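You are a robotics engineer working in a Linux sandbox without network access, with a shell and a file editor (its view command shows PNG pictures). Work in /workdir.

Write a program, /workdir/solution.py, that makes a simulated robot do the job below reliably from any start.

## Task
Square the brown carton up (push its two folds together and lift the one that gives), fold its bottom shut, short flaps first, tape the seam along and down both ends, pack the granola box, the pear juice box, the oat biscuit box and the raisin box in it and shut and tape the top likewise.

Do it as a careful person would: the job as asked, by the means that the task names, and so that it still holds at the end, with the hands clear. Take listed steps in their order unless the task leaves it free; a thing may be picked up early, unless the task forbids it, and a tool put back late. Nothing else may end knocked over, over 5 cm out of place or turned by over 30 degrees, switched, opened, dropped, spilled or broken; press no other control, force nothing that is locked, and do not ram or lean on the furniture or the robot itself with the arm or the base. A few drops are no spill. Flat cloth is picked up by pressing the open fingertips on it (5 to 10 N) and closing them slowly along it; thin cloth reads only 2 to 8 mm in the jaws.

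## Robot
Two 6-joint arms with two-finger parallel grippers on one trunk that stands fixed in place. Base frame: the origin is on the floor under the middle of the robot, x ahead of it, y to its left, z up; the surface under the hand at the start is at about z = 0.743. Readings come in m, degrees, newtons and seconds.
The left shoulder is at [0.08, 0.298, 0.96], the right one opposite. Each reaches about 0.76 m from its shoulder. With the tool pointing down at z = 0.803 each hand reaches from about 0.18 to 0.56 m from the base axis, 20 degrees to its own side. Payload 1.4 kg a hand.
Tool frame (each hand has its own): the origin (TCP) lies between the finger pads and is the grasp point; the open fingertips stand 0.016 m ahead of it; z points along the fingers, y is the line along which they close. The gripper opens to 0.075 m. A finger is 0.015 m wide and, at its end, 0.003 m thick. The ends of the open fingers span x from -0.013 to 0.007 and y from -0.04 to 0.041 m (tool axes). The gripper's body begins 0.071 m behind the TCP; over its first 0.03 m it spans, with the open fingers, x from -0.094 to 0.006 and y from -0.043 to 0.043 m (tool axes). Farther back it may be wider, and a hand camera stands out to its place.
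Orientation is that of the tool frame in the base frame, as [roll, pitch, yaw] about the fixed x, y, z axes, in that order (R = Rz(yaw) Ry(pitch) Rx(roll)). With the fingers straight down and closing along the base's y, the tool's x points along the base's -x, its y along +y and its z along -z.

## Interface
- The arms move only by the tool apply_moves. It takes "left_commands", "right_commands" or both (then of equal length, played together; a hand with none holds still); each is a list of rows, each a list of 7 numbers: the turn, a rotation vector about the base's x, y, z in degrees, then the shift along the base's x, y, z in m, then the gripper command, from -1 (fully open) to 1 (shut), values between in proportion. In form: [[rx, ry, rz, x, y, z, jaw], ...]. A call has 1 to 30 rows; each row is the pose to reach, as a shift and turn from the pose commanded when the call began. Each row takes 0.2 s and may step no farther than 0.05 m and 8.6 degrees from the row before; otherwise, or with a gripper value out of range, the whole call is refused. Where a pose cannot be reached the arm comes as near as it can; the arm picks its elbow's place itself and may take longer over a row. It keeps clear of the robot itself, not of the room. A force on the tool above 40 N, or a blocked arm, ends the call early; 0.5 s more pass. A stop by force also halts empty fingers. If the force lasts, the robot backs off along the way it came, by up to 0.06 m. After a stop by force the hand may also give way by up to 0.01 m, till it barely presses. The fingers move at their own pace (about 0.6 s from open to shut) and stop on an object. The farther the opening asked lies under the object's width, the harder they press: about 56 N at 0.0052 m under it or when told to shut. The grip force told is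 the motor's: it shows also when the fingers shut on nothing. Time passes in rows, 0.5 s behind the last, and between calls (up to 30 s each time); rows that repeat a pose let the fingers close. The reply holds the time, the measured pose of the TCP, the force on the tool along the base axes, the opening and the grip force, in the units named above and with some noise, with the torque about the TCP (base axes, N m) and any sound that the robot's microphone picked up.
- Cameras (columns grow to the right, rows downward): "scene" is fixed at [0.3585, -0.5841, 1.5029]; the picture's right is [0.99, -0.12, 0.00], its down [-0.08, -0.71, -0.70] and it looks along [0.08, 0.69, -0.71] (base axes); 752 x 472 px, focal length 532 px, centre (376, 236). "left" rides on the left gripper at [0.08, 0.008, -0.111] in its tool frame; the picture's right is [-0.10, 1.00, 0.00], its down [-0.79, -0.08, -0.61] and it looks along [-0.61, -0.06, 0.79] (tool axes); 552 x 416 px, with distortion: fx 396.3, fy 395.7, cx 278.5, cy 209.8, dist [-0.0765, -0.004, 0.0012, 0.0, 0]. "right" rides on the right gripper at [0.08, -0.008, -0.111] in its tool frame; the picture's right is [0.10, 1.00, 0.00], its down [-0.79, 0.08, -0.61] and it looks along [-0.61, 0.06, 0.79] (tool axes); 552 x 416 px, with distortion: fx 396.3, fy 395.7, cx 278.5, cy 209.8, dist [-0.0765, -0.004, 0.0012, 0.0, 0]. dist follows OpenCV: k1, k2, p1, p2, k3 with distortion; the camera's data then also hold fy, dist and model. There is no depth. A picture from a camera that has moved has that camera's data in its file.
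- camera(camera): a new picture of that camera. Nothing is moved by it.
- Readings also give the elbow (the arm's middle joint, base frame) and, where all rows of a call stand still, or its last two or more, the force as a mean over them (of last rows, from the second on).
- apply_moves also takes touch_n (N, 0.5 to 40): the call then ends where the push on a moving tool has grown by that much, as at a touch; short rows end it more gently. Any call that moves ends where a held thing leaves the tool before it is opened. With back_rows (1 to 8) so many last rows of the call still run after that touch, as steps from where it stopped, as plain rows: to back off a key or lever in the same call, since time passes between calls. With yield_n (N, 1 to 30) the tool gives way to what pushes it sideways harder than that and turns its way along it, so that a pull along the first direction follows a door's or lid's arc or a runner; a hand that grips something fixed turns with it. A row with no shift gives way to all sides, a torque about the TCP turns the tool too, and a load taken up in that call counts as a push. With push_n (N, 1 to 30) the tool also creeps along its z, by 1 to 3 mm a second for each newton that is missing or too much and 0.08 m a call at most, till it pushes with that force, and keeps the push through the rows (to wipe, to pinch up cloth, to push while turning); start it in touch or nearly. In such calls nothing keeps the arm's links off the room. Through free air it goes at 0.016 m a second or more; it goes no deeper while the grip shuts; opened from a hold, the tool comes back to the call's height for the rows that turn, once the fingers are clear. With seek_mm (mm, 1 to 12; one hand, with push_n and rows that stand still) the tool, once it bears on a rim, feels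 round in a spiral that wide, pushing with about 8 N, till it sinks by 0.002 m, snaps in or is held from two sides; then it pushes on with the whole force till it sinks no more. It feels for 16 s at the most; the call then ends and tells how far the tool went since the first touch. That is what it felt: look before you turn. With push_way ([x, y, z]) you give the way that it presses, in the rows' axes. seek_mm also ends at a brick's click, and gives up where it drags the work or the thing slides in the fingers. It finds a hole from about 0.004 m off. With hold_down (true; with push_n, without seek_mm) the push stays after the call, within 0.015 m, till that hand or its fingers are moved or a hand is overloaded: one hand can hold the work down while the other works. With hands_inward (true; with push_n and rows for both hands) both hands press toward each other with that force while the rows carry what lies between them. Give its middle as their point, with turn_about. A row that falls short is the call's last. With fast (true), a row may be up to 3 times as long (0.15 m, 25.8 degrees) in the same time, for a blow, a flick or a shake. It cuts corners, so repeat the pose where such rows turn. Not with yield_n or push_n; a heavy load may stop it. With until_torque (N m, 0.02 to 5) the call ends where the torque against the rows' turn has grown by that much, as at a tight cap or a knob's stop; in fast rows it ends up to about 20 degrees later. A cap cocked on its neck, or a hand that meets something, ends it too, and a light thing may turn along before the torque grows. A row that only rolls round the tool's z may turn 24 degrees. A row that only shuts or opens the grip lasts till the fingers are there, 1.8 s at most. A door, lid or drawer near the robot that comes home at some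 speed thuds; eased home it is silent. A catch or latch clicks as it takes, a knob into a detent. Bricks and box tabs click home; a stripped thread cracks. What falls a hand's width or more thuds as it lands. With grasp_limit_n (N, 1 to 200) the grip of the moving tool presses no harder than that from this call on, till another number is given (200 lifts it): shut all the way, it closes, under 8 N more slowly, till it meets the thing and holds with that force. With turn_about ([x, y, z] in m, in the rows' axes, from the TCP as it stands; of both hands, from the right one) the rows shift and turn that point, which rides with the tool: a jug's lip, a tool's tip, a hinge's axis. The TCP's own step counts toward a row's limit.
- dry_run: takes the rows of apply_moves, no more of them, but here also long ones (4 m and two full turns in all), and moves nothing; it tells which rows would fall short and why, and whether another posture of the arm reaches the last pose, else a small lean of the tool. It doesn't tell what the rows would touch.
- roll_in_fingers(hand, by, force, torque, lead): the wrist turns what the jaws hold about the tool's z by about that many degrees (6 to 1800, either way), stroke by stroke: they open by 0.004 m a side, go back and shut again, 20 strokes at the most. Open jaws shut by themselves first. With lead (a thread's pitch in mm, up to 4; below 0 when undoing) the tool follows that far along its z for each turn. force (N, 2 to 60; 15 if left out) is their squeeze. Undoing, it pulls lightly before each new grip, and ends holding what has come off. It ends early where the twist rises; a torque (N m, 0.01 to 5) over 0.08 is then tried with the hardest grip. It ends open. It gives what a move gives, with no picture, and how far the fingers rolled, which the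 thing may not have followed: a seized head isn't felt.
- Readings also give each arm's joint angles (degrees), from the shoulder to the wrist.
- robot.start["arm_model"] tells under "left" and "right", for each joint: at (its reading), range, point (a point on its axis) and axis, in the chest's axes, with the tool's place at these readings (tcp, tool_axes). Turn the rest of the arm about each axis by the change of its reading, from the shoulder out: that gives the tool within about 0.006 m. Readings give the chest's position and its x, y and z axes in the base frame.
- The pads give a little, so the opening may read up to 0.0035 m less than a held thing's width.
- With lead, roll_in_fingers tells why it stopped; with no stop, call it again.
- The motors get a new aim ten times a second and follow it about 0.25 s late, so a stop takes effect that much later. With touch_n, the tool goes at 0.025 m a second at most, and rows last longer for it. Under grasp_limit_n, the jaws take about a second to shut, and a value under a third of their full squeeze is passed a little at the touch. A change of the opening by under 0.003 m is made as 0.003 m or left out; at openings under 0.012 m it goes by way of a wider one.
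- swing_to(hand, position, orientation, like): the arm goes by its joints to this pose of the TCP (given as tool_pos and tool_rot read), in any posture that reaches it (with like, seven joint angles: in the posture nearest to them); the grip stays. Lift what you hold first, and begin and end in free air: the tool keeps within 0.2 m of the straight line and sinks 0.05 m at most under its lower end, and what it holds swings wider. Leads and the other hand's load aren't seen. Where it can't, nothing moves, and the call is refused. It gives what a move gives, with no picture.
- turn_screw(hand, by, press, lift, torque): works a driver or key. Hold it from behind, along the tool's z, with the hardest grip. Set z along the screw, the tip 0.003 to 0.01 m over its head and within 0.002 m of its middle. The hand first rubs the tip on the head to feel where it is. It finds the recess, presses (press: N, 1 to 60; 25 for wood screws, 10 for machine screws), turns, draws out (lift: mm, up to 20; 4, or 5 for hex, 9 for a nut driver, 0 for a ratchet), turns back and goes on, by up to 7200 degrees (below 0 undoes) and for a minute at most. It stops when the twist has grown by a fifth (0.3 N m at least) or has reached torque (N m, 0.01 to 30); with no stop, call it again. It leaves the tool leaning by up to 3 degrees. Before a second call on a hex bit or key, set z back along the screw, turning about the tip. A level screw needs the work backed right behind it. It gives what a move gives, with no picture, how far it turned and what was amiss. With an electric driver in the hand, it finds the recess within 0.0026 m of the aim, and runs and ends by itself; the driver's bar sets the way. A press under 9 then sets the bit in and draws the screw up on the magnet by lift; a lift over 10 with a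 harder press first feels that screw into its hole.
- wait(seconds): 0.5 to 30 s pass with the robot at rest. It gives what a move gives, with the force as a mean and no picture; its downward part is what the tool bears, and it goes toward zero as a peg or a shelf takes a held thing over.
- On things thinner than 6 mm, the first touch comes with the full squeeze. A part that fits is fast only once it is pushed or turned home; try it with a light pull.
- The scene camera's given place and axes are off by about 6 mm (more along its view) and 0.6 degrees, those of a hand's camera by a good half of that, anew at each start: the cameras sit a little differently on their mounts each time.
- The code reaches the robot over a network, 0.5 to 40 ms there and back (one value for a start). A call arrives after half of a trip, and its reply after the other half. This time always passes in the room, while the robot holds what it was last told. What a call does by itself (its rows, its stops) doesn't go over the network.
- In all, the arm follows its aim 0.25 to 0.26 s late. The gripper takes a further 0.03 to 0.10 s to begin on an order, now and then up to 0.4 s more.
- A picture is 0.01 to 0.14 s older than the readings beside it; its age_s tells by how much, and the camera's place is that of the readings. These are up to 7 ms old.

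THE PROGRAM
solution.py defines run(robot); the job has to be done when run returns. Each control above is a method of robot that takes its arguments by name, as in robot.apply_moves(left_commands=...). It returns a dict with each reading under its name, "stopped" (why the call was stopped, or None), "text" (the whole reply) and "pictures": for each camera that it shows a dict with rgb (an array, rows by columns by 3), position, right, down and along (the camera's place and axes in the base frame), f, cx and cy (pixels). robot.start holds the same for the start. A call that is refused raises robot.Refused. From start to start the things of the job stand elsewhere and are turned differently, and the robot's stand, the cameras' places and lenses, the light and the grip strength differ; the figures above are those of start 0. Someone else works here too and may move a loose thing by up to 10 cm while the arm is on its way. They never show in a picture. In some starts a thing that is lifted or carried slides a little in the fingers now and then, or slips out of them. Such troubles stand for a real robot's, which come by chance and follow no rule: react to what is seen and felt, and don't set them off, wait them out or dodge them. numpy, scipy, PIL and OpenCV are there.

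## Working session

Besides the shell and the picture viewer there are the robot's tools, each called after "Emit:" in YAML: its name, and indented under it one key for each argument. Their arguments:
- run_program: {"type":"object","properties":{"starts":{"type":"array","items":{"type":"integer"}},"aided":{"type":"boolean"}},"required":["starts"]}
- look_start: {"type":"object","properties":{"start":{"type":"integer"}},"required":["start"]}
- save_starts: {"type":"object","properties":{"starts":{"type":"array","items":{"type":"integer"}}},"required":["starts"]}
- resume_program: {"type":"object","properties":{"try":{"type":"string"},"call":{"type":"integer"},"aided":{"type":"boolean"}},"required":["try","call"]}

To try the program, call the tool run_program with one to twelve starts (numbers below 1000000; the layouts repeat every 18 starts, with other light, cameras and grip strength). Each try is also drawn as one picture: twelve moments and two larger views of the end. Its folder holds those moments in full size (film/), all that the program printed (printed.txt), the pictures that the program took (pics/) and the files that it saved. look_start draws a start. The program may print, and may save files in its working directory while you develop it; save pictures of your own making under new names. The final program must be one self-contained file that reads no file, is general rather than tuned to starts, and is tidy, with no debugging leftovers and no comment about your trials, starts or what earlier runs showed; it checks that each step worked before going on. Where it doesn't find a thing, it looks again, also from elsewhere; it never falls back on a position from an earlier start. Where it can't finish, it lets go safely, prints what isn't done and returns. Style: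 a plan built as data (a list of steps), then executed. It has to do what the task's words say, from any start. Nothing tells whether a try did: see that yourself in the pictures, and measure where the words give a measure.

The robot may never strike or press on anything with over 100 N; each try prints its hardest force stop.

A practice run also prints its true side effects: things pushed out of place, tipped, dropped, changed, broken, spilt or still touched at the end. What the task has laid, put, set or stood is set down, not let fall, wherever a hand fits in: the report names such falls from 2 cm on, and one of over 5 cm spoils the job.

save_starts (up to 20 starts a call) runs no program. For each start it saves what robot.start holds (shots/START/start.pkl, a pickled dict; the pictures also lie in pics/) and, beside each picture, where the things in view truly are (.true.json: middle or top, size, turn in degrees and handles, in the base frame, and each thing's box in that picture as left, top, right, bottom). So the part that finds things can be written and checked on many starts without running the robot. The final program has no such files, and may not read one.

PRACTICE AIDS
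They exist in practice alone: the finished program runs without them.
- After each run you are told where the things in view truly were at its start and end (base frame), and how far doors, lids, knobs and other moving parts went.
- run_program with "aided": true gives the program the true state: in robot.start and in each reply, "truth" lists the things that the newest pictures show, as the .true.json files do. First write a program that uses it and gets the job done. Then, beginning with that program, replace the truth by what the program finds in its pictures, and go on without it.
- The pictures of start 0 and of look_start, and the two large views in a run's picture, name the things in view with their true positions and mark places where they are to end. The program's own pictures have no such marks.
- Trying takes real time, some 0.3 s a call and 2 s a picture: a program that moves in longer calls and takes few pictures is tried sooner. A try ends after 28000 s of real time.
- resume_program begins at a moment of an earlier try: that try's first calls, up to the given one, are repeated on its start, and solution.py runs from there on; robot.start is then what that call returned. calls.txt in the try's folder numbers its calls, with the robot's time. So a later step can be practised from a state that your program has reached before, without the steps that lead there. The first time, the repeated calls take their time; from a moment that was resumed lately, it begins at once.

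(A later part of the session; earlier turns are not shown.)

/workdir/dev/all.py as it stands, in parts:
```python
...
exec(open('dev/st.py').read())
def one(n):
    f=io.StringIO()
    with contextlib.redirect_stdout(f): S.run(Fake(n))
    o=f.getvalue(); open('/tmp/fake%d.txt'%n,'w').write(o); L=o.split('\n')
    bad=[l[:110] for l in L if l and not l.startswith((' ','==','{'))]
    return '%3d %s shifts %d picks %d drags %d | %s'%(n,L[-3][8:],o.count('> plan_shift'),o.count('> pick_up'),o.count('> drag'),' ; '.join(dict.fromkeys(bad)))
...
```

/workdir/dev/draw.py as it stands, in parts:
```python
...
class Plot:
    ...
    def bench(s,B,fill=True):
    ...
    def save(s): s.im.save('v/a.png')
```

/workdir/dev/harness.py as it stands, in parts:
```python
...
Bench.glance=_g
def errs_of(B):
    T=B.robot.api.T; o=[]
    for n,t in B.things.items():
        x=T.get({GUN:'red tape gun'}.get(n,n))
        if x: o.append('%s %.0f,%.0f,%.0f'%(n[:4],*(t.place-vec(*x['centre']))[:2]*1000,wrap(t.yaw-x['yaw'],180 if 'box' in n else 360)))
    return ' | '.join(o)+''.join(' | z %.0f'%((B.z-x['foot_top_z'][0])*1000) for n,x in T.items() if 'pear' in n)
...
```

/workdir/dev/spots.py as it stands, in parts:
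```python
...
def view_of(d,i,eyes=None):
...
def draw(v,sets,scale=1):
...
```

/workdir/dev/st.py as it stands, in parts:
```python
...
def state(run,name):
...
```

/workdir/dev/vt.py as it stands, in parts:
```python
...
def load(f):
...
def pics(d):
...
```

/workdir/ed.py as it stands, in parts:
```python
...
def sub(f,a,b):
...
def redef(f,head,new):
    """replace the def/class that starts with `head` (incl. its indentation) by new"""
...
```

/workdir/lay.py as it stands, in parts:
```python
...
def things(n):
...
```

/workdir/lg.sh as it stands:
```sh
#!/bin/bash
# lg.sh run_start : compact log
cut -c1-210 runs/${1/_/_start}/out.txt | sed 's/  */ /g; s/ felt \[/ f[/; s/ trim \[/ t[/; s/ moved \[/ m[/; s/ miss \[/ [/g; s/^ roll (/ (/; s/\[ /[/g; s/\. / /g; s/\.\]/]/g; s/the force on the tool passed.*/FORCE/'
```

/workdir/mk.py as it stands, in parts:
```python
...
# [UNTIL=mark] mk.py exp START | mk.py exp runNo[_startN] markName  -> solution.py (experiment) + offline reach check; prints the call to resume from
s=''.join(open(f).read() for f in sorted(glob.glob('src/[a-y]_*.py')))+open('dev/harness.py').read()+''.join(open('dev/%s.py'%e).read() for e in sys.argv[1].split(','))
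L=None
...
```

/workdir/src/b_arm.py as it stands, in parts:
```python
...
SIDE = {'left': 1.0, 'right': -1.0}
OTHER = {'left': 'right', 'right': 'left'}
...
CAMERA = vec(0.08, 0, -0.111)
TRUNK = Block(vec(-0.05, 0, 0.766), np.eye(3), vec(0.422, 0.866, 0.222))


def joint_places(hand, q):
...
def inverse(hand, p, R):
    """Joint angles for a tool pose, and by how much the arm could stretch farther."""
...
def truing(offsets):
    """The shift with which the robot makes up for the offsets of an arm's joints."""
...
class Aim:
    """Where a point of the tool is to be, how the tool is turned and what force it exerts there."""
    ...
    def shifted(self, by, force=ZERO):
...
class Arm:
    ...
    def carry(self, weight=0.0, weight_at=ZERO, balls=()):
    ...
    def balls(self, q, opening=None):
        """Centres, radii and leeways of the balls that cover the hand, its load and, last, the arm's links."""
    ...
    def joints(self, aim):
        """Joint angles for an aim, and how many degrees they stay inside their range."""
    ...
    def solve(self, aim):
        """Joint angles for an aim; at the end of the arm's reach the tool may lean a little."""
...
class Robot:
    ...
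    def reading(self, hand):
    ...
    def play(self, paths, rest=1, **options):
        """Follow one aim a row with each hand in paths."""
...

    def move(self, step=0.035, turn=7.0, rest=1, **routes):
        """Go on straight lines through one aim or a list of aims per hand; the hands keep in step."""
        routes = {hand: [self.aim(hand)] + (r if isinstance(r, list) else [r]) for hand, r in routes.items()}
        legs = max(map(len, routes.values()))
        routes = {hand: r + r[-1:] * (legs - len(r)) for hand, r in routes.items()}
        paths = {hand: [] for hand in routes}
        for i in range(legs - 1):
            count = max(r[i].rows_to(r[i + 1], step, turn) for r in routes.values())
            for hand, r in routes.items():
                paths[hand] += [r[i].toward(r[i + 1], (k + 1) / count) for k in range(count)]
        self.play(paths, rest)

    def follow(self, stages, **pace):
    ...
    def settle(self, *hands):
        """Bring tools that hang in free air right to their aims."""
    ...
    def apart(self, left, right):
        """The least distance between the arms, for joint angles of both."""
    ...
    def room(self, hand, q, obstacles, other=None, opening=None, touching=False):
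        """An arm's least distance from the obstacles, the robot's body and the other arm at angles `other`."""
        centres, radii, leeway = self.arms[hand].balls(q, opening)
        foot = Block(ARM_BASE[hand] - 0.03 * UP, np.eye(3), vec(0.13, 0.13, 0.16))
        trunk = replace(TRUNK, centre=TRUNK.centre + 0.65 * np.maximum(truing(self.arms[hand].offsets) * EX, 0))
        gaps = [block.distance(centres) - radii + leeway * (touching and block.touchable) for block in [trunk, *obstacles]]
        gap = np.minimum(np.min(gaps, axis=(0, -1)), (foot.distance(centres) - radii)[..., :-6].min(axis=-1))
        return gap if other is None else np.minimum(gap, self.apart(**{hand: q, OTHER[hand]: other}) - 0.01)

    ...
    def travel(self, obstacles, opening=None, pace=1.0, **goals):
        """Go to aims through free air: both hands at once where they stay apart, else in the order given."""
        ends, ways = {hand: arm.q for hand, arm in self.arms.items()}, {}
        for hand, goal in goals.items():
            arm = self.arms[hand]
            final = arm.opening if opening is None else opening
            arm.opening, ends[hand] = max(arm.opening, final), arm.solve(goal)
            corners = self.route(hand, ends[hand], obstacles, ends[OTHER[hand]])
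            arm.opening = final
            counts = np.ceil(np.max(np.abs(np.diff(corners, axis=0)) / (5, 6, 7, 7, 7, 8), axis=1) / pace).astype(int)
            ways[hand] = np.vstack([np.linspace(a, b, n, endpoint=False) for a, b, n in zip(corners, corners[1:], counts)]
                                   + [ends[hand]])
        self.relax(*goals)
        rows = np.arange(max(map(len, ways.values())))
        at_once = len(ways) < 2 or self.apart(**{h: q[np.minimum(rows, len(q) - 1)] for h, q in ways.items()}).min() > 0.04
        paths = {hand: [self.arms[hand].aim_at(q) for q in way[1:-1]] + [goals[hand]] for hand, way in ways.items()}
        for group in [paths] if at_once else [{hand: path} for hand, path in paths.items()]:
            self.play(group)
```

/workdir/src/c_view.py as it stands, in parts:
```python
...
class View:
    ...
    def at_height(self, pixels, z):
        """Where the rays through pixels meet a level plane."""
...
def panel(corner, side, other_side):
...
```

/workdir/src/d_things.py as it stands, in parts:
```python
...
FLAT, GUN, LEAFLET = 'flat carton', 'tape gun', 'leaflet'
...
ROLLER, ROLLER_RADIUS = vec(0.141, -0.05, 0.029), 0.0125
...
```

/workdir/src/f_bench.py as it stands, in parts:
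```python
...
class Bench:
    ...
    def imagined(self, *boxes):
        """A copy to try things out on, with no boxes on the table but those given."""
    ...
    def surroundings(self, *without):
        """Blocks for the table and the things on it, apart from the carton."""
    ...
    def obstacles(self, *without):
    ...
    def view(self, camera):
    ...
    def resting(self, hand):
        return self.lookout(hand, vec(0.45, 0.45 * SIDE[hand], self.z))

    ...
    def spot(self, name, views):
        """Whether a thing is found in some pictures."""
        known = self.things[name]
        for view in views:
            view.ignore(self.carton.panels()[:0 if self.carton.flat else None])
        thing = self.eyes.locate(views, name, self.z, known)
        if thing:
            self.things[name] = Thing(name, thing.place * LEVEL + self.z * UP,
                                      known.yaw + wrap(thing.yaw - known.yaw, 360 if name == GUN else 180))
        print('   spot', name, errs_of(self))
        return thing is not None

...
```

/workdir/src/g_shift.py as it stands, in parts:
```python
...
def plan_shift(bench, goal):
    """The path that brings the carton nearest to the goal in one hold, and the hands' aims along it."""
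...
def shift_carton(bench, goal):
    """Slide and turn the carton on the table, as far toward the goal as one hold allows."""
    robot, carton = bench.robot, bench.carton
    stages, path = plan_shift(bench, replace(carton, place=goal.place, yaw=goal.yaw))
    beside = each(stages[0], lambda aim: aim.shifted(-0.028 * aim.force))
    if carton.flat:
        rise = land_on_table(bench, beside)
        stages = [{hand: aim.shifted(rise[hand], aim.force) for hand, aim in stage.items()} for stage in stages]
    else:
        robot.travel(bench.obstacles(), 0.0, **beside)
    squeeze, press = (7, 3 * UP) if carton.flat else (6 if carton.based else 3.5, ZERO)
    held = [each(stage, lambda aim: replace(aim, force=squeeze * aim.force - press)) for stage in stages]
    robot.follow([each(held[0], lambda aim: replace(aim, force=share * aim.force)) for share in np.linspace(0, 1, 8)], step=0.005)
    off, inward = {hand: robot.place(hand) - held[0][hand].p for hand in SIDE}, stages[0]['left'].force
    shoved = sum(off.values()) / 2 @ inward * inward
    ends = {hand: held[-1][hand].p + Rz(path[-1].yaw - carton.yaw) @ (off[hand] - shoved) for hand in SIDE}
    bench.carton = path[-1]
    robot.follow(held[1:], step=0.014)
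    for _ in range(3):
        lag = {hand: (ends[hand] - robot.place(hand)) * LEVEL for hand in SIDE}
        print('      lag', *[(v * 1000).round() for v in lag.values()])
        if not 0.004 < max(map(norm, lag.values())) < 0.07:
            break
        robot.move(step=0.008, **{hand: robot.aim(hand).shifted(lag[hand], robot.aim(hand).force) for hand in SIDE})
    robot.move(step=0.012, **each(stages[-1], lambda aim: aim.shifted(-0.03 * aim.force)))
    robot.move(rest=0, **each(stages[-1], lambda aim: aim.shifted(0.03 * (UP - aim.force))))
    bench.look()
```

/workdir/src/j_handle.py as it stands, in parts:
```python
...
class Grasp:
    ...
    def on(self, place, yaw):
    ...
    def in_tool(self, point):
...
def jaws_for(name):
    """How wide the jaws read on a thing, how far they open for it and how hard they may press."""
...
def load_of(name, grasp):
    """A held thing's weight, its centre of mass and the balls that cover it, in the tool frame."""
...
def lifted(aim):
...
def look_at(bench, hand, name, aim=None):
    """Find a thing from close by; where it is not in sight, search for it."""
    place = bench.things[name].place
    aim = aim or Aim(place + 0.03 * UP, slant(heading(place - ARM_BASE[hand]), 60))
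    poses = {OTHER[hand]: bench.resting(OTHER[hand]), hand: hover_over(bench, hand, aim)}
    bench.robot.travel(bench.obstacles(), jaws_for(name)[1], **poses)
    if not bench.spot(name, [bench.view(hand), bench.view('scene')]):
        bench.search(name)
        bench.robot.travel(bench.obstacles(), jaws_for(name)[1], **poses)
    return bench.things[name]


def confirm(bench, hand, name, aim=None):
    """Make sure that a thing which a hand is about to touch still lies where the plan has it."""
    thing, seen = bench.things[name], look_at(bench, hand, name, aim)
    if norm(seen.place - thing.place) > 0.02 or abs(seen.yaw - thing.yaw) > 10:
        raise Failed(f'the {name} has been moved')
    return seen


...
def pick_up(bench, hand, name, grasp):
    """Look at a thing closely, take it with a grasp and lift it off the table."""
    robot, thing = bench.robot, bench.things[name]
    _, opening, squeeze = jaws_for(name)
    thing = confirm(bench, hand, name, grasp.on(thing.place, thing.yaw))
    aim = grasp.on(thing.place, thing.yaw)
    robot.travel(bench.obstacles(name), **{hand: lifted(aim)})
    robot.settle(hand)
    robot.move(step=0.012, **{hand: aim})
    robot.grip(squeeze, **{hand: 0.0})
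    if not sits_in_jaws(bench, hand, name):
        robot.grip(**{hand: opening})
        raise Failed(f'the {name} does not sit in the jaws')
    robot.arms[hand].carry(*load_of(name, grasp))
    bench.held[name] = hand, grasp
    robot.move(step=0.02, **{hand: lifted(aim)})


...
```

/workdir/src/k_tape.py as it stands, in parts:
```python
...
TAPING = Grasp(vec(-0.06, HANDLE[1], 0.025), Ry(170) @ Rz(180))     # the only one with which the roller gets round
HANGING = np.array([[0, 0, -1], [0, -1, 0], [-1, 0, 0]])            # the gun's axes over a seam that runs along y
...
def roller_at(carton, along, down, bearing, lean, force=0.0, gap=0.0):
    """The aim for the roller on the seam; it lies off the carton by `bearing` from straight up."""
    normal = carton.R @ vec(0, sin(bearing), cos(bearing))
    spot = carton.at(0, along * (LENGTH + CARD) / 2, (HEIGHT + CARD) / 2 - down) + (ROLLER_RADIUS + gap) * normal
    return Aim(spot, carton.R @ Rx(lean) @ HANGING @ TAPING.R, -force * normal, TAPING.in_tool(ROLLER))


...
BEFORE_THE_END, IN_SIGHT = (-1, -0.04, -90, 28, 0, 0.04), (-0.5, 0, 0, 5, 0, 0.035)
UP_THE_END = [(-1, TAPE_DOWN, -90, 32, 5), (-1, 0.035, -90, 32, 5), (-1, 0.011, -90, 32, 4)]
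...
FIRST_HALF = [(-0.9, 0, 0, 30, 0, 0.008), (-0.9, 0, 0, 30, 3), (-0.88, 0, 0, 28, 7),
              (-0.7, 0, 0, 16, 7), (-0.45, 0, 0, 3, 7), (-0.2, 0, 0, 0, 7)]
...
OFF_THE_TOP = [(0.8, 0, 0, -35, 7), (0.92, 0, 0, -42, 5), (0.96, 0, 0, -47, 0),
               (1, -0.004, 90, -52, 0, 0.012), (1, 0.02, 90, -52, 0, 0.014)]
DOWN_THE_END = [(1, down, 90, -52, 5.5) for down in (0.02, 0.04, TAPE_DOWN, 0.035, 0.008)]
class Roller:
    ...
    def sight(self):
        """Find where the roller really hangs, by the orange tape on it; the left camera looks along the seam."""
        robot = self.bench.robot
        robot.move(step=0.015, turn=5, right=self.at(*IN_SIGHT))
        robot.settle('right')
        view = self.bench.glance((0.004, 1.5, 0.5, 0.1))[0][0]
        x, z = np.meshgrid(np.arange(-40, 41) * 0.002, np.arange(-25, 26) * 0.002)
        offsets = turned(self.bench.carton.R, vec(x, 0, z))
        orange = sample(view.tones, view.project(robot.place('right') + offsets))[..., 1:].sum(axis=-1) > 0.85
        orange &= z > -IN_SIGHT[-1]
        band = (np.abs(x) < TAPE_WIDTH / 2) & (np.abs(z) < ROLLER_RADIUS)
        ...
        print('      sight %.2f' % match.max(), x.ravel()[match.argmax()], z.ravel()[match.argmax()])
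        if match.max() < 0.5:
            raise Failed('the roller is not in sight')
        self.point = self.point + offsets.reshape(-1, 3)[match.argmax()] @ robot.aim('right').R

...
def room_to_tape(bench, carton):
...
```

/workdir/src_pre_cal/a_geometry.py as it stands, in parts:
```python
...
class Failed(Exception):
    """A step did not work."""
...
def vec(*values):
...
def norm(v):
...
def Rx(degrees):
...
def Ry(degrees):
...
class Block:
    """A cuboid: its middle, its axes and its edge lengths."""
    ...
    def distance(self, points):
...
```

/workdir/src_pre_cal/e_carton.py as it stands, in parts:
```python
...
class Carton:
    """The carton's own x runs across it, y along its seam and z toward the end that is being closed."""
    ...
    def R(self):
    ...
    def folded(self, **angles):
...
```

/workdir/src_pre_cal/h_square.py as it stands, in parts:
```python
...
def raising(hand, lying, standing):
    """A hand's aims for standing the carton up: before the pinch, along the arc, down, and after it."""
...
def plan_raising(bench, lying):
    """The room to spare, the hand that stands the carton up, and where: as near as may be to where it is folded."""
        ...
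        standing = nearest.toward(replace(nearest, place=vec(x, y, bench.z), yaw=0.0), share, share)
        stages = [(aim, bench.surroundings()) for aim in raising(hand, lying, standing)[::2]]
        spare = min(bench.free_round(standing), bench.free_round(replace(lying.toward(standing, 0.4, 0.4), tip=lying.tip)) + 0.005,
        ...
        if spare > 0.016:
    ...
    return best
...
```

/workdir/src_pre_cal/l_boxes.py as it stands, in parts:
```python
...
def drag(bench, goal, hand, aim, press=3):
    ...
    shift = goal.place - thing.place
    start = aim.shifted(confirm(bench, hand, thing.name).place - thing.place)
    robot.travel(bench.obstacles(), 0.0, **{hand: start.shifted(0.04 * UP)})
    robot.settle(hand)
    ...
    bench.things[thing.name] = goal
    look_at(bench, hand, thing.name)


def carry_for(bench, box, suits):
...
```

View /workdir/v/a.png

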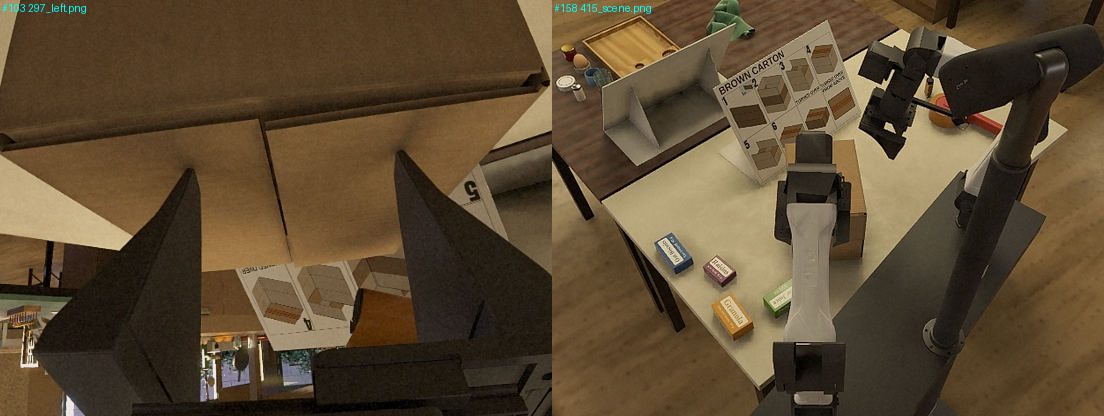

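```bash
cd /workdir && awk '$2>738 && $2<765' runs/092_start19/calls.txt | tr '\n' ';' | sed 's/ s / /g'; echo; python3 - <<'EOF'
import pickle,glob,numpy as np
P=pickle.load(open('runs/092_start19/pics.pkl','rb'))[0]
for i,p in enumerate(P):
    if 736<p[1]<780 and 'granola box' in p[2]: print(i+1,p[0],p[1],p[2]['granola box']['centre'],p[2]['granola box']['yaw'],p[2].get('pear juice box',{}).get('centre'))
EOF
grep -l "has been moved" runs/0[89]*/out.txt; sed -n 186p runs/092_start19/out.txt; python3 pv.py 092_19 2 1 210 215
```

```text
511 740.1 apply_moves;512 740.1 camera;513 740.2 camera;514 740.2 camera;515 744.0 apply_moves;516 744.0 camera;517 744.0 camera;518 746.1 apply_moves;519 747.0 apply_moves;520 748.6 apply_moves;521 749.4 swing_to;522 750.1 swing_to;523 752.8 apply_moves;524 755.6 apply_moves;525 759.4 apply_moves;526 759.4 camera;527 759.4 camera;528 759.5 camera;529 763.1 apply_moves;530 763.2 camera;531 763.2 camera;
207 left 740.1 [0.379, 0.21, 0.762] 165.0 [0.273, 0.154, 0.762]
208 right 740.1 [0.379, 0.21, 0.762] 165.0 [0.273, 0.154, 0.762]
209 scene 740.1 [0.379, 0.21, 0.762] 165.0 [0.273, 0.154, 0.762]
210 left 744.0 [0.379, 0.21, 0.762] 165.0 [0.273, 0.154, 0.762]
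211 scene 744.0 [0.379, 0.21, 0.762] 165.0 [0.273, 0.154, 0.762]
212 left 759.4 [0.331, 0.21, 0.762] 166.0 [0.273, 0.154, 0.762]
213 right 759.4 [0.331, 0.21, 0.762] 166.0 [0.273, 0.154, 0.762]
214 scene 759.4 [0.331, 0.21, 0.762] 166.0 [0.273, 0.154, 0.762]
215 left 763.1 [0.331, 0.21, 0.762] 166.0 [0.273, 0.154, 0.762]
216 scene 763.1 [0.331, 0.21, 0.762] 166.0 [0.273, 0.154, 0.762]
217 left 775.6 [0.331, 0.21, 0.762] 166.0 [0.273, 0.154, 0.762]
218 right 775.6 [0.331, 0.21, 0.762] 166.0 [0.273, 0.154, 0.762]
219 scene 775.6 [0.331, 0.21, 0.762] 166.0 [0.273, 0.154, 0.762]
220 left 779.5 [0.331, 0.21, 0.762] 166.0 [0.273, 0.154, 0.762]
221 scene 779.5 [0.331, 0.21, 0.762] 166.0 [0.273, 0.154, 0.762]
runs/082_start2/out.txt
runs/086_start12/out.txt
runs/086_start3/out.txt
runs/087_start3/out.txt
runs/089_start3/out.txt
runs/090_start16/out.txt
runs/090_start3/out.txt
runs/092_start19/out.txt
   !! 748.6 apply_moves ['stopped in row 6 (left hand): the force on the tool passed its limit at 40 N (the readings are from after the stop); the commanded pose is now the measured one']
```

View /workdir/v/a.png

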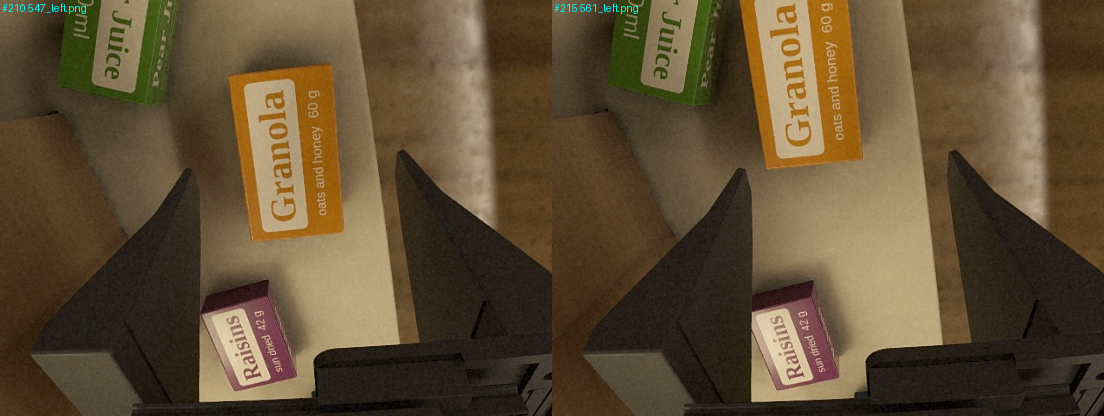

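```bash
cd /workdir && cat > /tmp/e6.py <<'EOF'
exec(open('ed.py').read())
sub('k','''it lies off the carton by `bearing` from straight up."""''','''it lies off the carton by `bearing` from straight up.

    At the left end the hand dips, which keeps its camera above the robot's body.
    """''')
sub('k',"    return Aim(spot, carton.R @ Rx(lean) @ HANGING @ TAPING.R, -force * normal, TAPING.in_tool(ROLLER))",
"    R = carton.R @ Ry(11 * (bearing > 0)) @ Rx(lean) @ HANGING @ TAPING.R\n    return Aim(spot, R, -force * normal, TAPING.in_tool(ROLLER))")
sub('k',"""        if match.max() < 0.5:
            raise Failed('the roller is not in sight')
        self.point = self.point + offsets.reshape(-1, 3)[match.argmax()] @ robot.aim('right').R""",
"""        offset = offsets.reshape(-1, 3)[match.argmax()]
        if match.max() < 0.5 or norm(offset) > 0.04:
            raise Failed('the tape gun sits askew in the jaws')
        self.point = self.point + offset @ robot.aim('right').R""")
sub('f',"vec(0.45, 0.45 * SIDE[hand], self.z)","vec(0.35, 0.62 * SIDE[hand], self.z)")
sub('b',"def move(self, step=0.035, turn=7.0, rest=1, **routes):","def move(self, step=0.035, turn=7.0, rest=1, touch=None, **routes):")
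sub('b',"        self.play(paths, rest)\n","        self.play(paths, rest, **{'touch_n': touch} if touch else {})\n")
sub('b','''both hands at once where they stay apart, else in the order given."""
        ends, ways = {hand: arm.q for hand, arm in self.arms.items()}, {}
        for hand, goal in goals.items():
            arm = self.arms[hand]
            final = arm.opening if opening is None else opening
            arm.opening, ends[hand] = max(arm.opening, final), arm.solve(goal)
''','''both hands at once where they stay apart, else one after the other."""
        ends, ways = {hand: arm.q for hand, arm in self.arms.items()}, {}
        solved = {hand: self.arms[hand].solve(goal) for hand, goal in goals.items()}
        for hand in sorted(goals, key=lambda hand: self.apart(**{**ends, hand: solved[hand]}) < 0.02):
            arm = self.arms[hand]
            final = arm.opening if opening is None else opening
            arm.opening, ends[hand] = max(arm.opening, final), solved[hand]
''')
sub('g',"plan_shift(bench, replace(carton, place=goal.place, yaw=goal.yaw))","plan_shift(bench, replace(carton, place=goal.place, yaw=goal.yaw + carton.skew / 2 * (carton.tip == 0)))")
redef('j','def confirm(','''def still_there(bench, thing):
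    """Make sure that a thing which a hand is about to touch was last seen where the plan has it."""
    seen = bench.things[thing.name]
    if norm(seen.place - thing.place) > 0.02 or abs(seen.yaw - thing.yaw) > 10:
        raise Failed(f'the {thing.name} has been moved')
    return seen
''')
sub('j',"""        bench.robot.travel(bench.obstacles(), jaws_for(name)[1], **poses)
    return bench.things[name]
""","""        bench.robot.travel(bench.obstacles(), jaws_for(name)[1], **poses)
""")
sub('j',"""    thing = confirm(bench, hand, name, grasp.on(thing.place, thing.yaw))
    aim = grasp.on(thing.place, thing.yaw)
    robot.travel(bench.obstacles(name), **{hand: lifted(aim)})
    robot.settle(hand)
    robot.move(step=0.012, **{hand: aim})
""","""    look_at(bench, hand, name, grasp.on(thing.place, thing.yaw))
    thing = still_there(bench, thing)
    aim = grasp.on(thing.place, thing.yaw)
    robot.travel(bench.obstacles(name), **{hand: lifted(aim)})
    robot.settle(hand)
    bench.spot(name, [bench.view(hand), bench.view('scene')])
    still_there(bench, thing)
    robot.move(step=0.005, touch=20, **{hand: aim})
""")
sub('l',"""    start = aim.shifted(confirm(bench, hand, thing.name).place - thing.place)
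""","""    look_at(bench, hand, thing.name)
    start = aim.shifted(still_there(bench, thing).place - thing.place)
""")
sub('dev/harness.py',"def errs_of(B):\n    T=B.robot.api.T; o=[]\n    for n,t in B.things.items():\n","def errs_of(B,only=None):\n    T=B.robot.api.T; o=[]\n    for n,t in B.things.items():\n        if only and n!=only: continue\n")
sub('f',"print('   spot', name, errs_of(self))","print('   spot', thing is not None, errs_of(self, name))")
EOF
python3 /tmp/e6.py; NOFAKE=1 python3 mk.py p 0; sed -n '/def locate/,$p' src/d_things.py; cat > /tmp/t2.py <<'EOF'
exec(open('dev/st.py').read())
B,T=state('092_start11','square')
_,h,st=plan_raising(B,B.carton); print(h,st.place)
q=B.robot.arms['left'].solve(B.resting('left')); print(q.round())
for a in raising(h,B.carton,st)[::2]: print(B.robot.apart(q,B.robot.arms[h].solve(a)).round(3),end=' ')
print([a.q.round() for a in B.robot.arms.values()])
M=pickle.load(open('dev/maps.pkl','rb')); print(M[29][0].keys())
EOF
python3 /tmp/t2.py;  ./lg.sh 092_11 | sed -n '113,120p' | sed 's/hand out of reach, approached as far as the arm can: row [0-9]* //; s/apply_moves//; s/the arm would meet//' | cut -c1-150
```

```text
    def locate(self, views, name, z, *guesses):
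        """A box or the gun, found by its colour and fitted by its edges; None where it is not seen."""
        if name == GUN:
            guesses += gun_overlay(views, z)[1:]
        else:
            seen = [view.at_height(pixel, z + 0.02) for view in views for _, pixel, _ in patches(view, name, z + 0.02)[:2]]
            places = [p for i, p in enumerate(seen) if all(norm(p - earlier) > 0.012 for earlier in seen[:i])]
            guesses += tuple(Thing(name, p - 0.02 * UP, yaw) for p in places for yaw in range(0, 180, 30))
        if guesses:
            thing, fit = self.best_of(views, guesses, (0.008, 8))
            print('   locate', name, len(guesses), round(fit.support, 2), round(fit.evidence))
            if fit.support > 0.45 and fit.evidence > 5:
                return thing
        return None

    def survey(self, views, z):
        """Everything on the table, and the table's outline; learns the cameras' errors on the way."""
        self.learn_white(views, z)
        places, rough = self.align_on_boxes(views, z)
        self.learn_faults(views, rough, 1.0)
        for shared in (0.6, 0.4):
            things = []
            for name, place in places.items():
                if near := sorted((v for v in views if v.shows(place)), key=lambda v: norm(v.place - place))[:4]:
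                    guesses = [Thing(name, place * LEVEL + z * UP, yaw) for yaw in range(0, 180, 30)]
                    things.append(self.best_of(near, guesses, (0.008, 10))[0])
            card, bare = top_view(views, FLAT, z + 0.01)[0], top_view(views, 'table', z)[0]
            score, flat = best_overlay(FLAT, card, bare, z, range(-160, 20, 4))
            if score > 0.5:
                things.append(self.best_of(views, [flat, replace(flat, yaw=flat.yaw + 180)], (0.01, 3))[0])
            if not things:
                return {}, None
            things, fit = self.fit_things(views, things, (0.008, 3), 0.008, shared)
            self.learn_faults(views, fit.errors, shared)
            z = things[0].place[2]
        bare, seen = top_view(views, 'table', z)
        score, gun = gun_overlay(views, z)
        if score > 0.58:
            things.append(self.best_of(views, [gun], (0.008, 5))[0])
        known = np.any([thing.covers(GRID, 0.0 if thing.name == FLAT else 0.03) for thing in things], axis=0)
        table = table_top(np.where(known, 0.3, (2 * bare - 1) * np.minimum(seen, 2) / 2), z)
        strange = np.float32((1 - bare) * (seen > 0) * ~known * (table.distance(GRID + table.centre * UP) < -0.015))
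        score, leaflet = best_overlay(LEAFLET, strange, bare, z, heading(table.R[:, 0]) - vec(82, 90, 98))
        if score > 0.2:
            guesses = [replace(leaflet, place=leaflet.at(vec(x, y, 0))) for x in (-0.06, 0, 0.06) for y in (-0.04, 0)]
            things.append(self.best_of(views, guesses, (0.02, 5))[0])
        return {thing.name: thing for thing in things}, table
right [ 0.41  -0.07   0.748]
[ 46. -12.  94.  87.   0.  -3.]
0.01 0.038 0.069 0.173 0.309 0.373 [array([-34., -12.,  94.,  87.,   1.,   1.]), array([ 47., -12.,  86.,  88.,  -0.,  -2.])]
dict_keys(['granola box', 'pear juice box', 'oat biscuit box', 'raisin box', 'flat carton', 'leaflet'])
== mark fail4 381.6 cpu 22
 !! 388.6  ["right (row 15:  the robot's body; short by 0.009 m and 0.0 degrees)"]
 !! 390.1  ["right (row 1:  the robot's body; short by 0.019 m and 1.0 degrees)"]
 !! 391.6  ["right (row 1:  the robot's body; short by 0.023 m and 1.0 degrees)"]
 !! 393.1  ["right (row 1:  the robot's body; short by 0.03 m and 1.0 degrees)"]
 !! 394.6  ["right (row 1:  the robot's body; short by 0.041 m and 1.0 degrees)"]
recover: the arms have stopped: a pose is out of reach
== mark fail5 396.0 cpu 22
```

```bash
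cd /workdir && cat > /tmp/t3.py <<'EOF'
exec(open('dev/st.py').read())
for mk in ('fail4','fail5','fail1'):
    B,T=state('092_start11',mk); r=B.robot
    for h,a in r.arms.items():
        c,rad,_=a.balls(a.q); d=TRUNK.distance(c)-rad; i=d.argmin()
        read=inverse(h,*r.reading(h))[0]; c2=a.balls(read)[0]; d2=TRUNK.distance(c2)-rad
        print(mk,h,a.q.round(),a.aim.p,'trunk %.3f ball %d'%(d[i],i),c[i],'as read %.3f'%d2.min(),'apart %.3f'%r.apart(*[x.q for x in r.arms.values()]),(truing(a.offsets)*1000).round())
    if mk=='fail5':
        a=r.arms['right']; c,rad,_=a.balls(inverse('right',*r.reading('right'))[0]); print(np.c_[c,rad][[3,4,8,9,10,11,13,14,15,17,19]])
EOF
python3 /tmp/t3.py
```

```text
fail4 left [ 20. -11.  96.  87.   0.  -1.] [0.246 0.368 1.056] trunk 0.142 ball 21 [0.059 0.3   1.064] as read 0.140 apart 0.023 [11.  3.  3.]
fail4 right [ 89.  34.  97.   2.  58. -39.] [0.224 0.166 0.942] trunk 0.041 ball 2 [0.175 0.172 0.937] as read 0.046 apart 0.023 [25.  1. -2.]
fail5 left [18. -1. 83. 89.  0. -4.] [0.296 0.372 1.076] trunk 0.144 ball 21 [0.077 0.305 1.066] as read 0.143 apart 0.066 [11.  3.  3.]
fail5 right [ 94.  23.  94.  27.  61. -31.] [0.187 0.124 1.016] trunk 0.107 ball 0 [0.183 0.13  0.989] as read 0.113 apart 0.066 [25.  1. -2.]
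[[ 0.076  0.12   1.038  0.024]
 [ 0.054  0.169  1.05   0.024]
 [ 0.094  0.119  1.076  0.024]
 [ 0.072  0.168  1.088  0.024]
 [ 0.039  0.128  1.079  0.036]
 [ 0.085  0.013  1.054  0.027]
 [-0.003  0.167  1.134  0.04 ]
 [ 0.004  0.112  1.094  0.04 ]
 [ 0.01   0.069  1.154  0.045]
 [ 0.027 -0.053  1.178  0.04 ]
 [ 0.043 -0.176  1.202  0.07 ]]
fail1 left [ -50.   26.  122.   32.   18. -110.] [ 0.201 -0.013  0.802] trunk -0.001 ball 0 [0.167 0.008 0.797] as read -0.004 apart 0.152 [11.  3.  3.]
fail1 right [ 21.  53.  67.  60.  -5. -42.] [ 0.475 -0.157  0.805] trunk 0.102 ball 21 [ 0.157 -0.263  1.024] as read 0.110 apart 0.152 [25.  1. -2.]
```

```bash
cd /workdir && cat > /tmp/t4.py <<'EOF'
exec(open('dev/spots.py').read())
v=view_of('runs/092_start19',158)
for z in (.85,.866): print(v.at_height(np.array([[393,250.],[370,252],[417,250],[395,272]]),z))
def box(c,s): 
    c,s=vec(*c),vec(*s); o=c-s/2; X,Y,Z=np.diag(s)
    return np.array([panel(o,X,Y),panel(o+Z,X,Y),panel(o,X,Z),panel(o+Y,X,Z)])
P=np.concatenate([box((-.02,0,1.1),(.06,.06,.5)),box((-.02,0,1.35),(.1,.2,.01))])
ims=[draw(v,[(P,'lime')])]
import json
for d,i in (('runs/092_start11',54),): ims.append(draw(view_of(d,i),[(P,'lime')]))
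W=Image.new('RGB',(1504,472)); [W.paste(m,(752*k,0)) for k,m in enumerate(ims)]; W.save('v/a.png')
EOF
python3 /tmp/t4.py
```

```text
[[ 0.234 -0.769  0.85 ]
 [ 0.232 -0.759  0.85 ]
 [ 0.234 -0.779  0.85 ]
 [ 0.224 -0.771  0.85 ]]
[[ 0.24  -0.763  0.866]
 [ 0.239 -0.754  0.866]
 [ 0.241 -0.772  0.866]
 [ 0.232 -0.765  0.866]]
```

View /workdir/v/a.png

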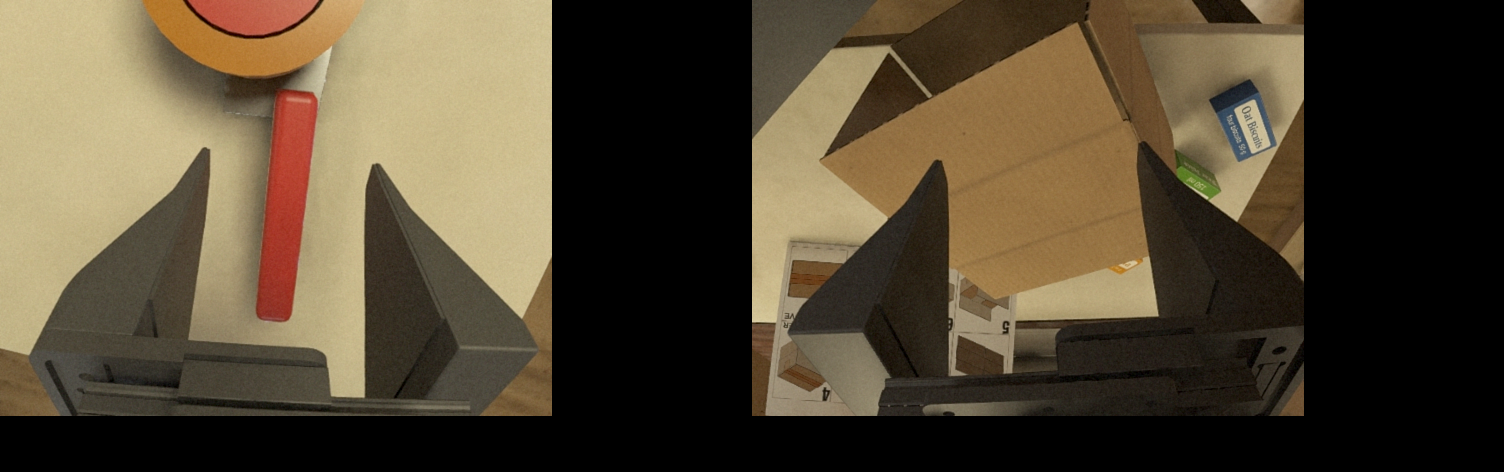

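```bash
cd /workdir && sed -i 's/,158)/,157)/; s/,54),/,53),/' /tmp/t4.py && python3 /tmp/t4.py
```

```text
[[ 0.307 -0.117  0.85 ]
 [ 0.342 -0.082  0.85 ]
 [ 0.266 -0.149  0.85 ]
 [ 0.269 -0.074  0.85 ]]
[[ 0.3   -0.107  0.866]
 [ 0.335 -0.073  0.866]
 [ 0.26  -0.139  0.866]
 [ 0.262 -0.064  0.866]]
```

View /workdir/v/a.png

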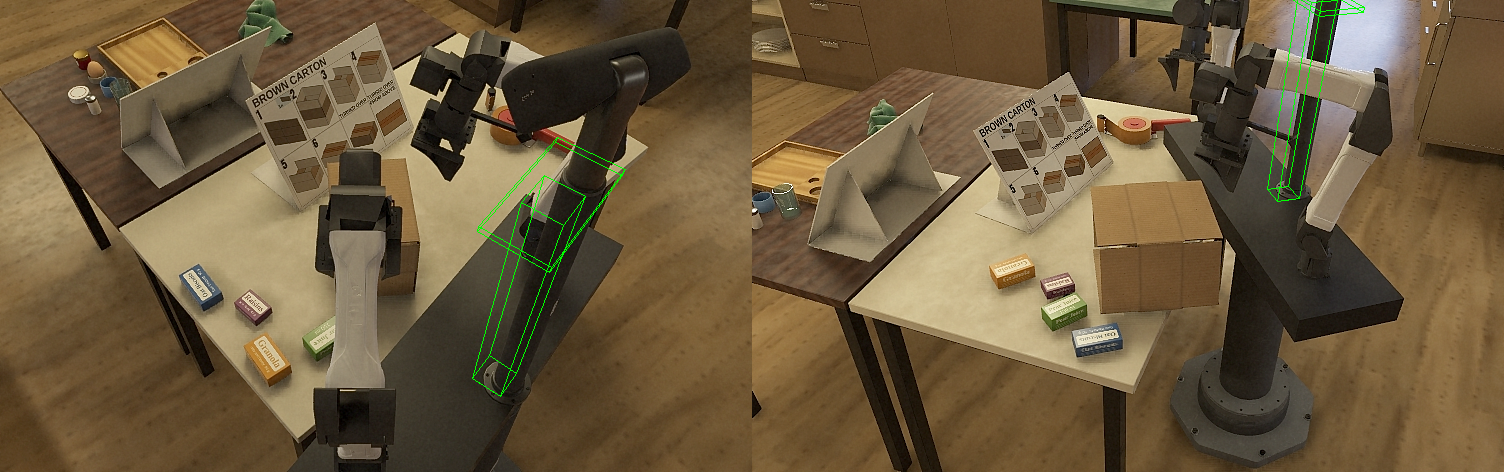

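```bash
cd /workdir && cat > /tmp/e7.py <<'EOF'
exec(open('ed.py').read())
sub('b',"vec(0.422, 0.866, 0.222))\n","vec(0.422, 0.866, 0.222))\nMAST = Block(vec(-0.025, 0, 1.2), np.eye(3), vec(0.085, 0.075, 0.8))\n")
sub('b',"for block in [trunk, *obstacles]]","for block in [trunk, MAST, *obstacles]]")
sub('f',"vec(0.35, 0.62 * SIDE[hand], self.z)","vec(0.3, 0.65 * SIDE[hand], self.z)")
sub('h',"        stages = [(aim, bench.surroundings()) for aim in raising(hand, lying, standing)[::2]]",
"        other = bench.robot.arms[OTHER[hand]].solve(bench.resting(OTHER[hand]))\n        stages = [(aim, bench.surroundings(), other) for aim in raising(hand, lying, standing)[::2]]")
EOF
python3 /tmp/e7.py
sed -i 's/^def one(n):/if os.environ.get("OFF"): Fake.offsets=eval(os.environ["OFF"])\ndef one(n):/' dev/all.py; NOFAKE=1 python3 mk.py p 0; time OFF='[[0,.5,.4,5,1,-4],[0,0,.8,4.5,1,4]]' timeout 570 python3 dev/all.py 11 19 3 7 92 89 106 15 2 23 1 10
```

```text
 11 end 896.7 cpu 121 shifts 9 picks 8 drags 2 | fold the long top flaps: there is no place on the table for this work ; GAVE UP (Failed) at longs2
 19 end 957.3 cpu 28 shifts 6 picks 10 drags 0 | 
  3 end 1028.9 cpu 50 shifts 7 picks 9 drags 4 | 
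  7 end 1009.0 cpu 41 shifts 10 picks 9 drags 2 | 
 92 end 964.8 cpu 28 shifts 5 picks 11 drags 2 | 
 89 end 1024.7 cpu 47 shifts 6 picks 12 drags 3 | 
106 end 926.1 cpu 26 shifts 6 picks 9 drags 0 | 
 15 end 992.7 cpu 41 shifts 6 picks 11 drags 1 | 
  2 end 948.9 cpu 25 shifts 5 picks 10 drags 1 | 
 23 end 989.3 cpu 33 shifts 5 picks 11 drags 2 | 
  1 end 946.9 cpu 28 shifts 6 picks 10 drags 0 | 
 10 end 894.9 cpu 32 shifts 6 picks 7 drags 0 | 
real	4m27.694s
user	8m17.019s
sys	0m2.966s
```

```bash
cd /workdir && cat > /tmp/t1.py <<'EOF'
exec(open('dev/st.py').read())
B,T=state('092_start11','square'); B=B.imagined()
B.carton=Carton(B.carton.place,0,0.,0.,True).folded(left=86,right=86,near=28)
r0=S.roller_at
def mk(dip,dip0):
    def f(carton, along, down, bearing, lean, force=0.0, gap=0.0):
        a=r0(carton,along,down,bearing,lean,force,gap)
        return replace(a,R=carton.R@Ry(dip*(bearing>0)+dip0*(bearing<0))@Rx(lean)@HANGING@TAPING.R)
    return f
rb=B.imagined().robot; A=rb.arms['right']; A.carry(*load_of(GUN,TAPING)); A.opening=0
for dip,dip0 in ((11,0),(17,0),(17,8)):
    S.roller_at=mk(dip,dip0); print('dip',dip,dip0)
    c=replace(B.carton,place=vec(.37,-.03,B.z),yaw=40)
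    for m in [BEFORE_THE_END,UP_THE_END[0],FIRST_HALF[1],OFF_THE_TOP[2],OFF_THE_TOP[3],DOWN_THE_END[2],(*DOWN_THE_END[-1][:4],0,.035)] if dip0 or dip==11 else ():
        q,sl=A.joints(S.roller_at(c,*m)); print('  ',m,q.round(),'slack %.0f room %.3f trunk %.3f'%(sl,rb.room('right',q,B.surroundings(GUN),touching=True),rb.room('right',q,[])))
    for x in (.34,.37,.40,.43):
        print(x,' | '.join(' '.join('%3.0f'%(1000*room_to_tape(B,replace(c,place=vec(x,y,B.z),yaw=w))) for w in (26,36,46,56)) for y in (-.11,-.07,-.03,.01,.05,.09)))
EOF
python3 /tmp/t1.py
```

```text
dip 11 0
   (-1, -0.04, -90, 28, 0, 0.04) [-11.  18. 102. -15. -55.  15.] slack 31 room 0.020 trunk 0.138
   (-1, 0.059, -90, 32, 5) [ -9.  26. 119. -41. -54.  21.] slack 33 room -0.002 trunk 0.133
   (-0.9, 0, 0, 30, 3) [ -6.  12. 119. -27. -50.  20.] slack 36 room 0.059 trunk 0.141
   (0.96, 0, 0, -47, 0) [ 90.  19. 113. -30.  56. -37.] slack 29 room -0.001 trunk -0.001
   (1, -0.004, 90, -52, 0, 0.012) [ 90.  31.  90.  -1.  54. -29.] slack 32 room 0.004 trunk 0.004
   (1, 0.059, 90, -52, 5.5) [ 89.  35. 100. -15.  53. -30.] slack 33 room 0.009 trunk 0.009
   (1, 0.008, 90, -52, 0, 0.035) [ 91.  36.  85.   1.  56. -27.] slack 31 room -0.006 trunk -0.006
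0.34 -23 -32 -39 -30 |  -1 -17 -37 -51 |  -2 -15 -34 -51 | -38 -10 -35 -43 | -52 -15 -26 -44 | -98 -38 -22 -34
0.37 -41 -50 -52 -48 | -17 -25 -28 -24 |  -2  -1 -10 -20 | -14  -2 -10 -20 | -50  -1  -4 -20 | -96 -38  -6 -14
0.4 -60 -62 -60 -64 | -35 -44 -46 -42 | -10 -19 -21 -17 | -14  -1  -0  -9 | -50  -5  -2  -3 | -97 -30 -11  -7
0.43 -57 -67 -70 -65 | -53 -62 -64 -60 | -28 -37 -39 -35 | -14 -12 -15  -9 | -53  -0  -2  -3 | -99 -32  -2  -1
dip 17 0
0.34 -23 -32 -39 -30 |  -1 -17 -37 -51 |  -3 -15 -34 -51 | -38 -10 -35 -43 | -79 -38 -26 -44 | -125 -63 -17 -34
0.37 -41 -50 -52 -48 | -17 -25 -28 -24 |  -2  -1 -10 -20 | -32  -3 -10 -20 | -78 -15  -4 -20 | -124 -61  -6 -14
0.4 -60 -62 -60 -64 | -35 -44 -46 -42 | -10 -19 -21 -17 | -34  -1  -0  -1 | -79 -15  -1  -1 | -125 -61 -13  -7
0.43 -57 -67 -70 -65 | -53 -62 -64 -60 | -28 -37 -39 -35 | -38 -12 -15  -9 | -83 -18  -2  -3 | -129 -63  -2  -1
dip 17 8
   (-1, -0.04, -90, 28, 0, 0.04) [ -8.  22.  89.   5. -50.   8.] slack 37 room 0.019 trunk 0.136
   (-1, 0.059, -90, 32, 5) [ -6.  27. 110. -21. -49.  14.] slack 38 room -0.003 trunk 0.132
   (-0.9, 0, 0, 30, 3) [ -6.  12. 119. -27. -50.  20.] slack 36 room 0.059 trunk 0.141
   (0.96, 0, 0, -47, 0) [ 90.  19. 113. -30.  56. -37.] slack 29 room -0.001 trunk -0.001
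   (1, -0.004, 90, -52, 0, 0.012) [ 88.  35.  80.  13.  50. -25.] slack 37 room 0.009 trunk 0.009
   (1, 0.059, 90, -52, 5.5) [ 87.  37.  91.  -2.  49. -26.] slack 37 room 0.011 trunk 0.011
   (1, 0.008, 90, -52, 0, 0.035) [ 89.  39.  74.  15.  51. -23.] slack 35 room -0.005 trunk -0.005
0.34 -26 -33 -39 -29 |  -1 -17 -37 -51 |  -3 -15 -34 -51 | -38 -10 -35 -43 | -79 -38 -26 -44 | -125 -63 -17 -34
0.37 -44 -51 -52 -47 | -19 -27 -28 -22 |  -2  -2 -10 -20 | -32  -3 -10 -20 | -78 -15  -4 -20 | -124 -61  -6 -14
0.4 -62 -60 -59 -65 | -38 -45 -46 -41 | -13 -20 -21 -16 | -34  -1  -0  -1 | -79 -15  -1  -1 | -125 -61 -13  -7
0.43 -60 -68 -70 -63 | -56 -63 -64 -59 | -31 -39 -40 -34 | -38 -14 -15  -5 | -83 -18  -2  -3 | -129 -63  -2  -1
```

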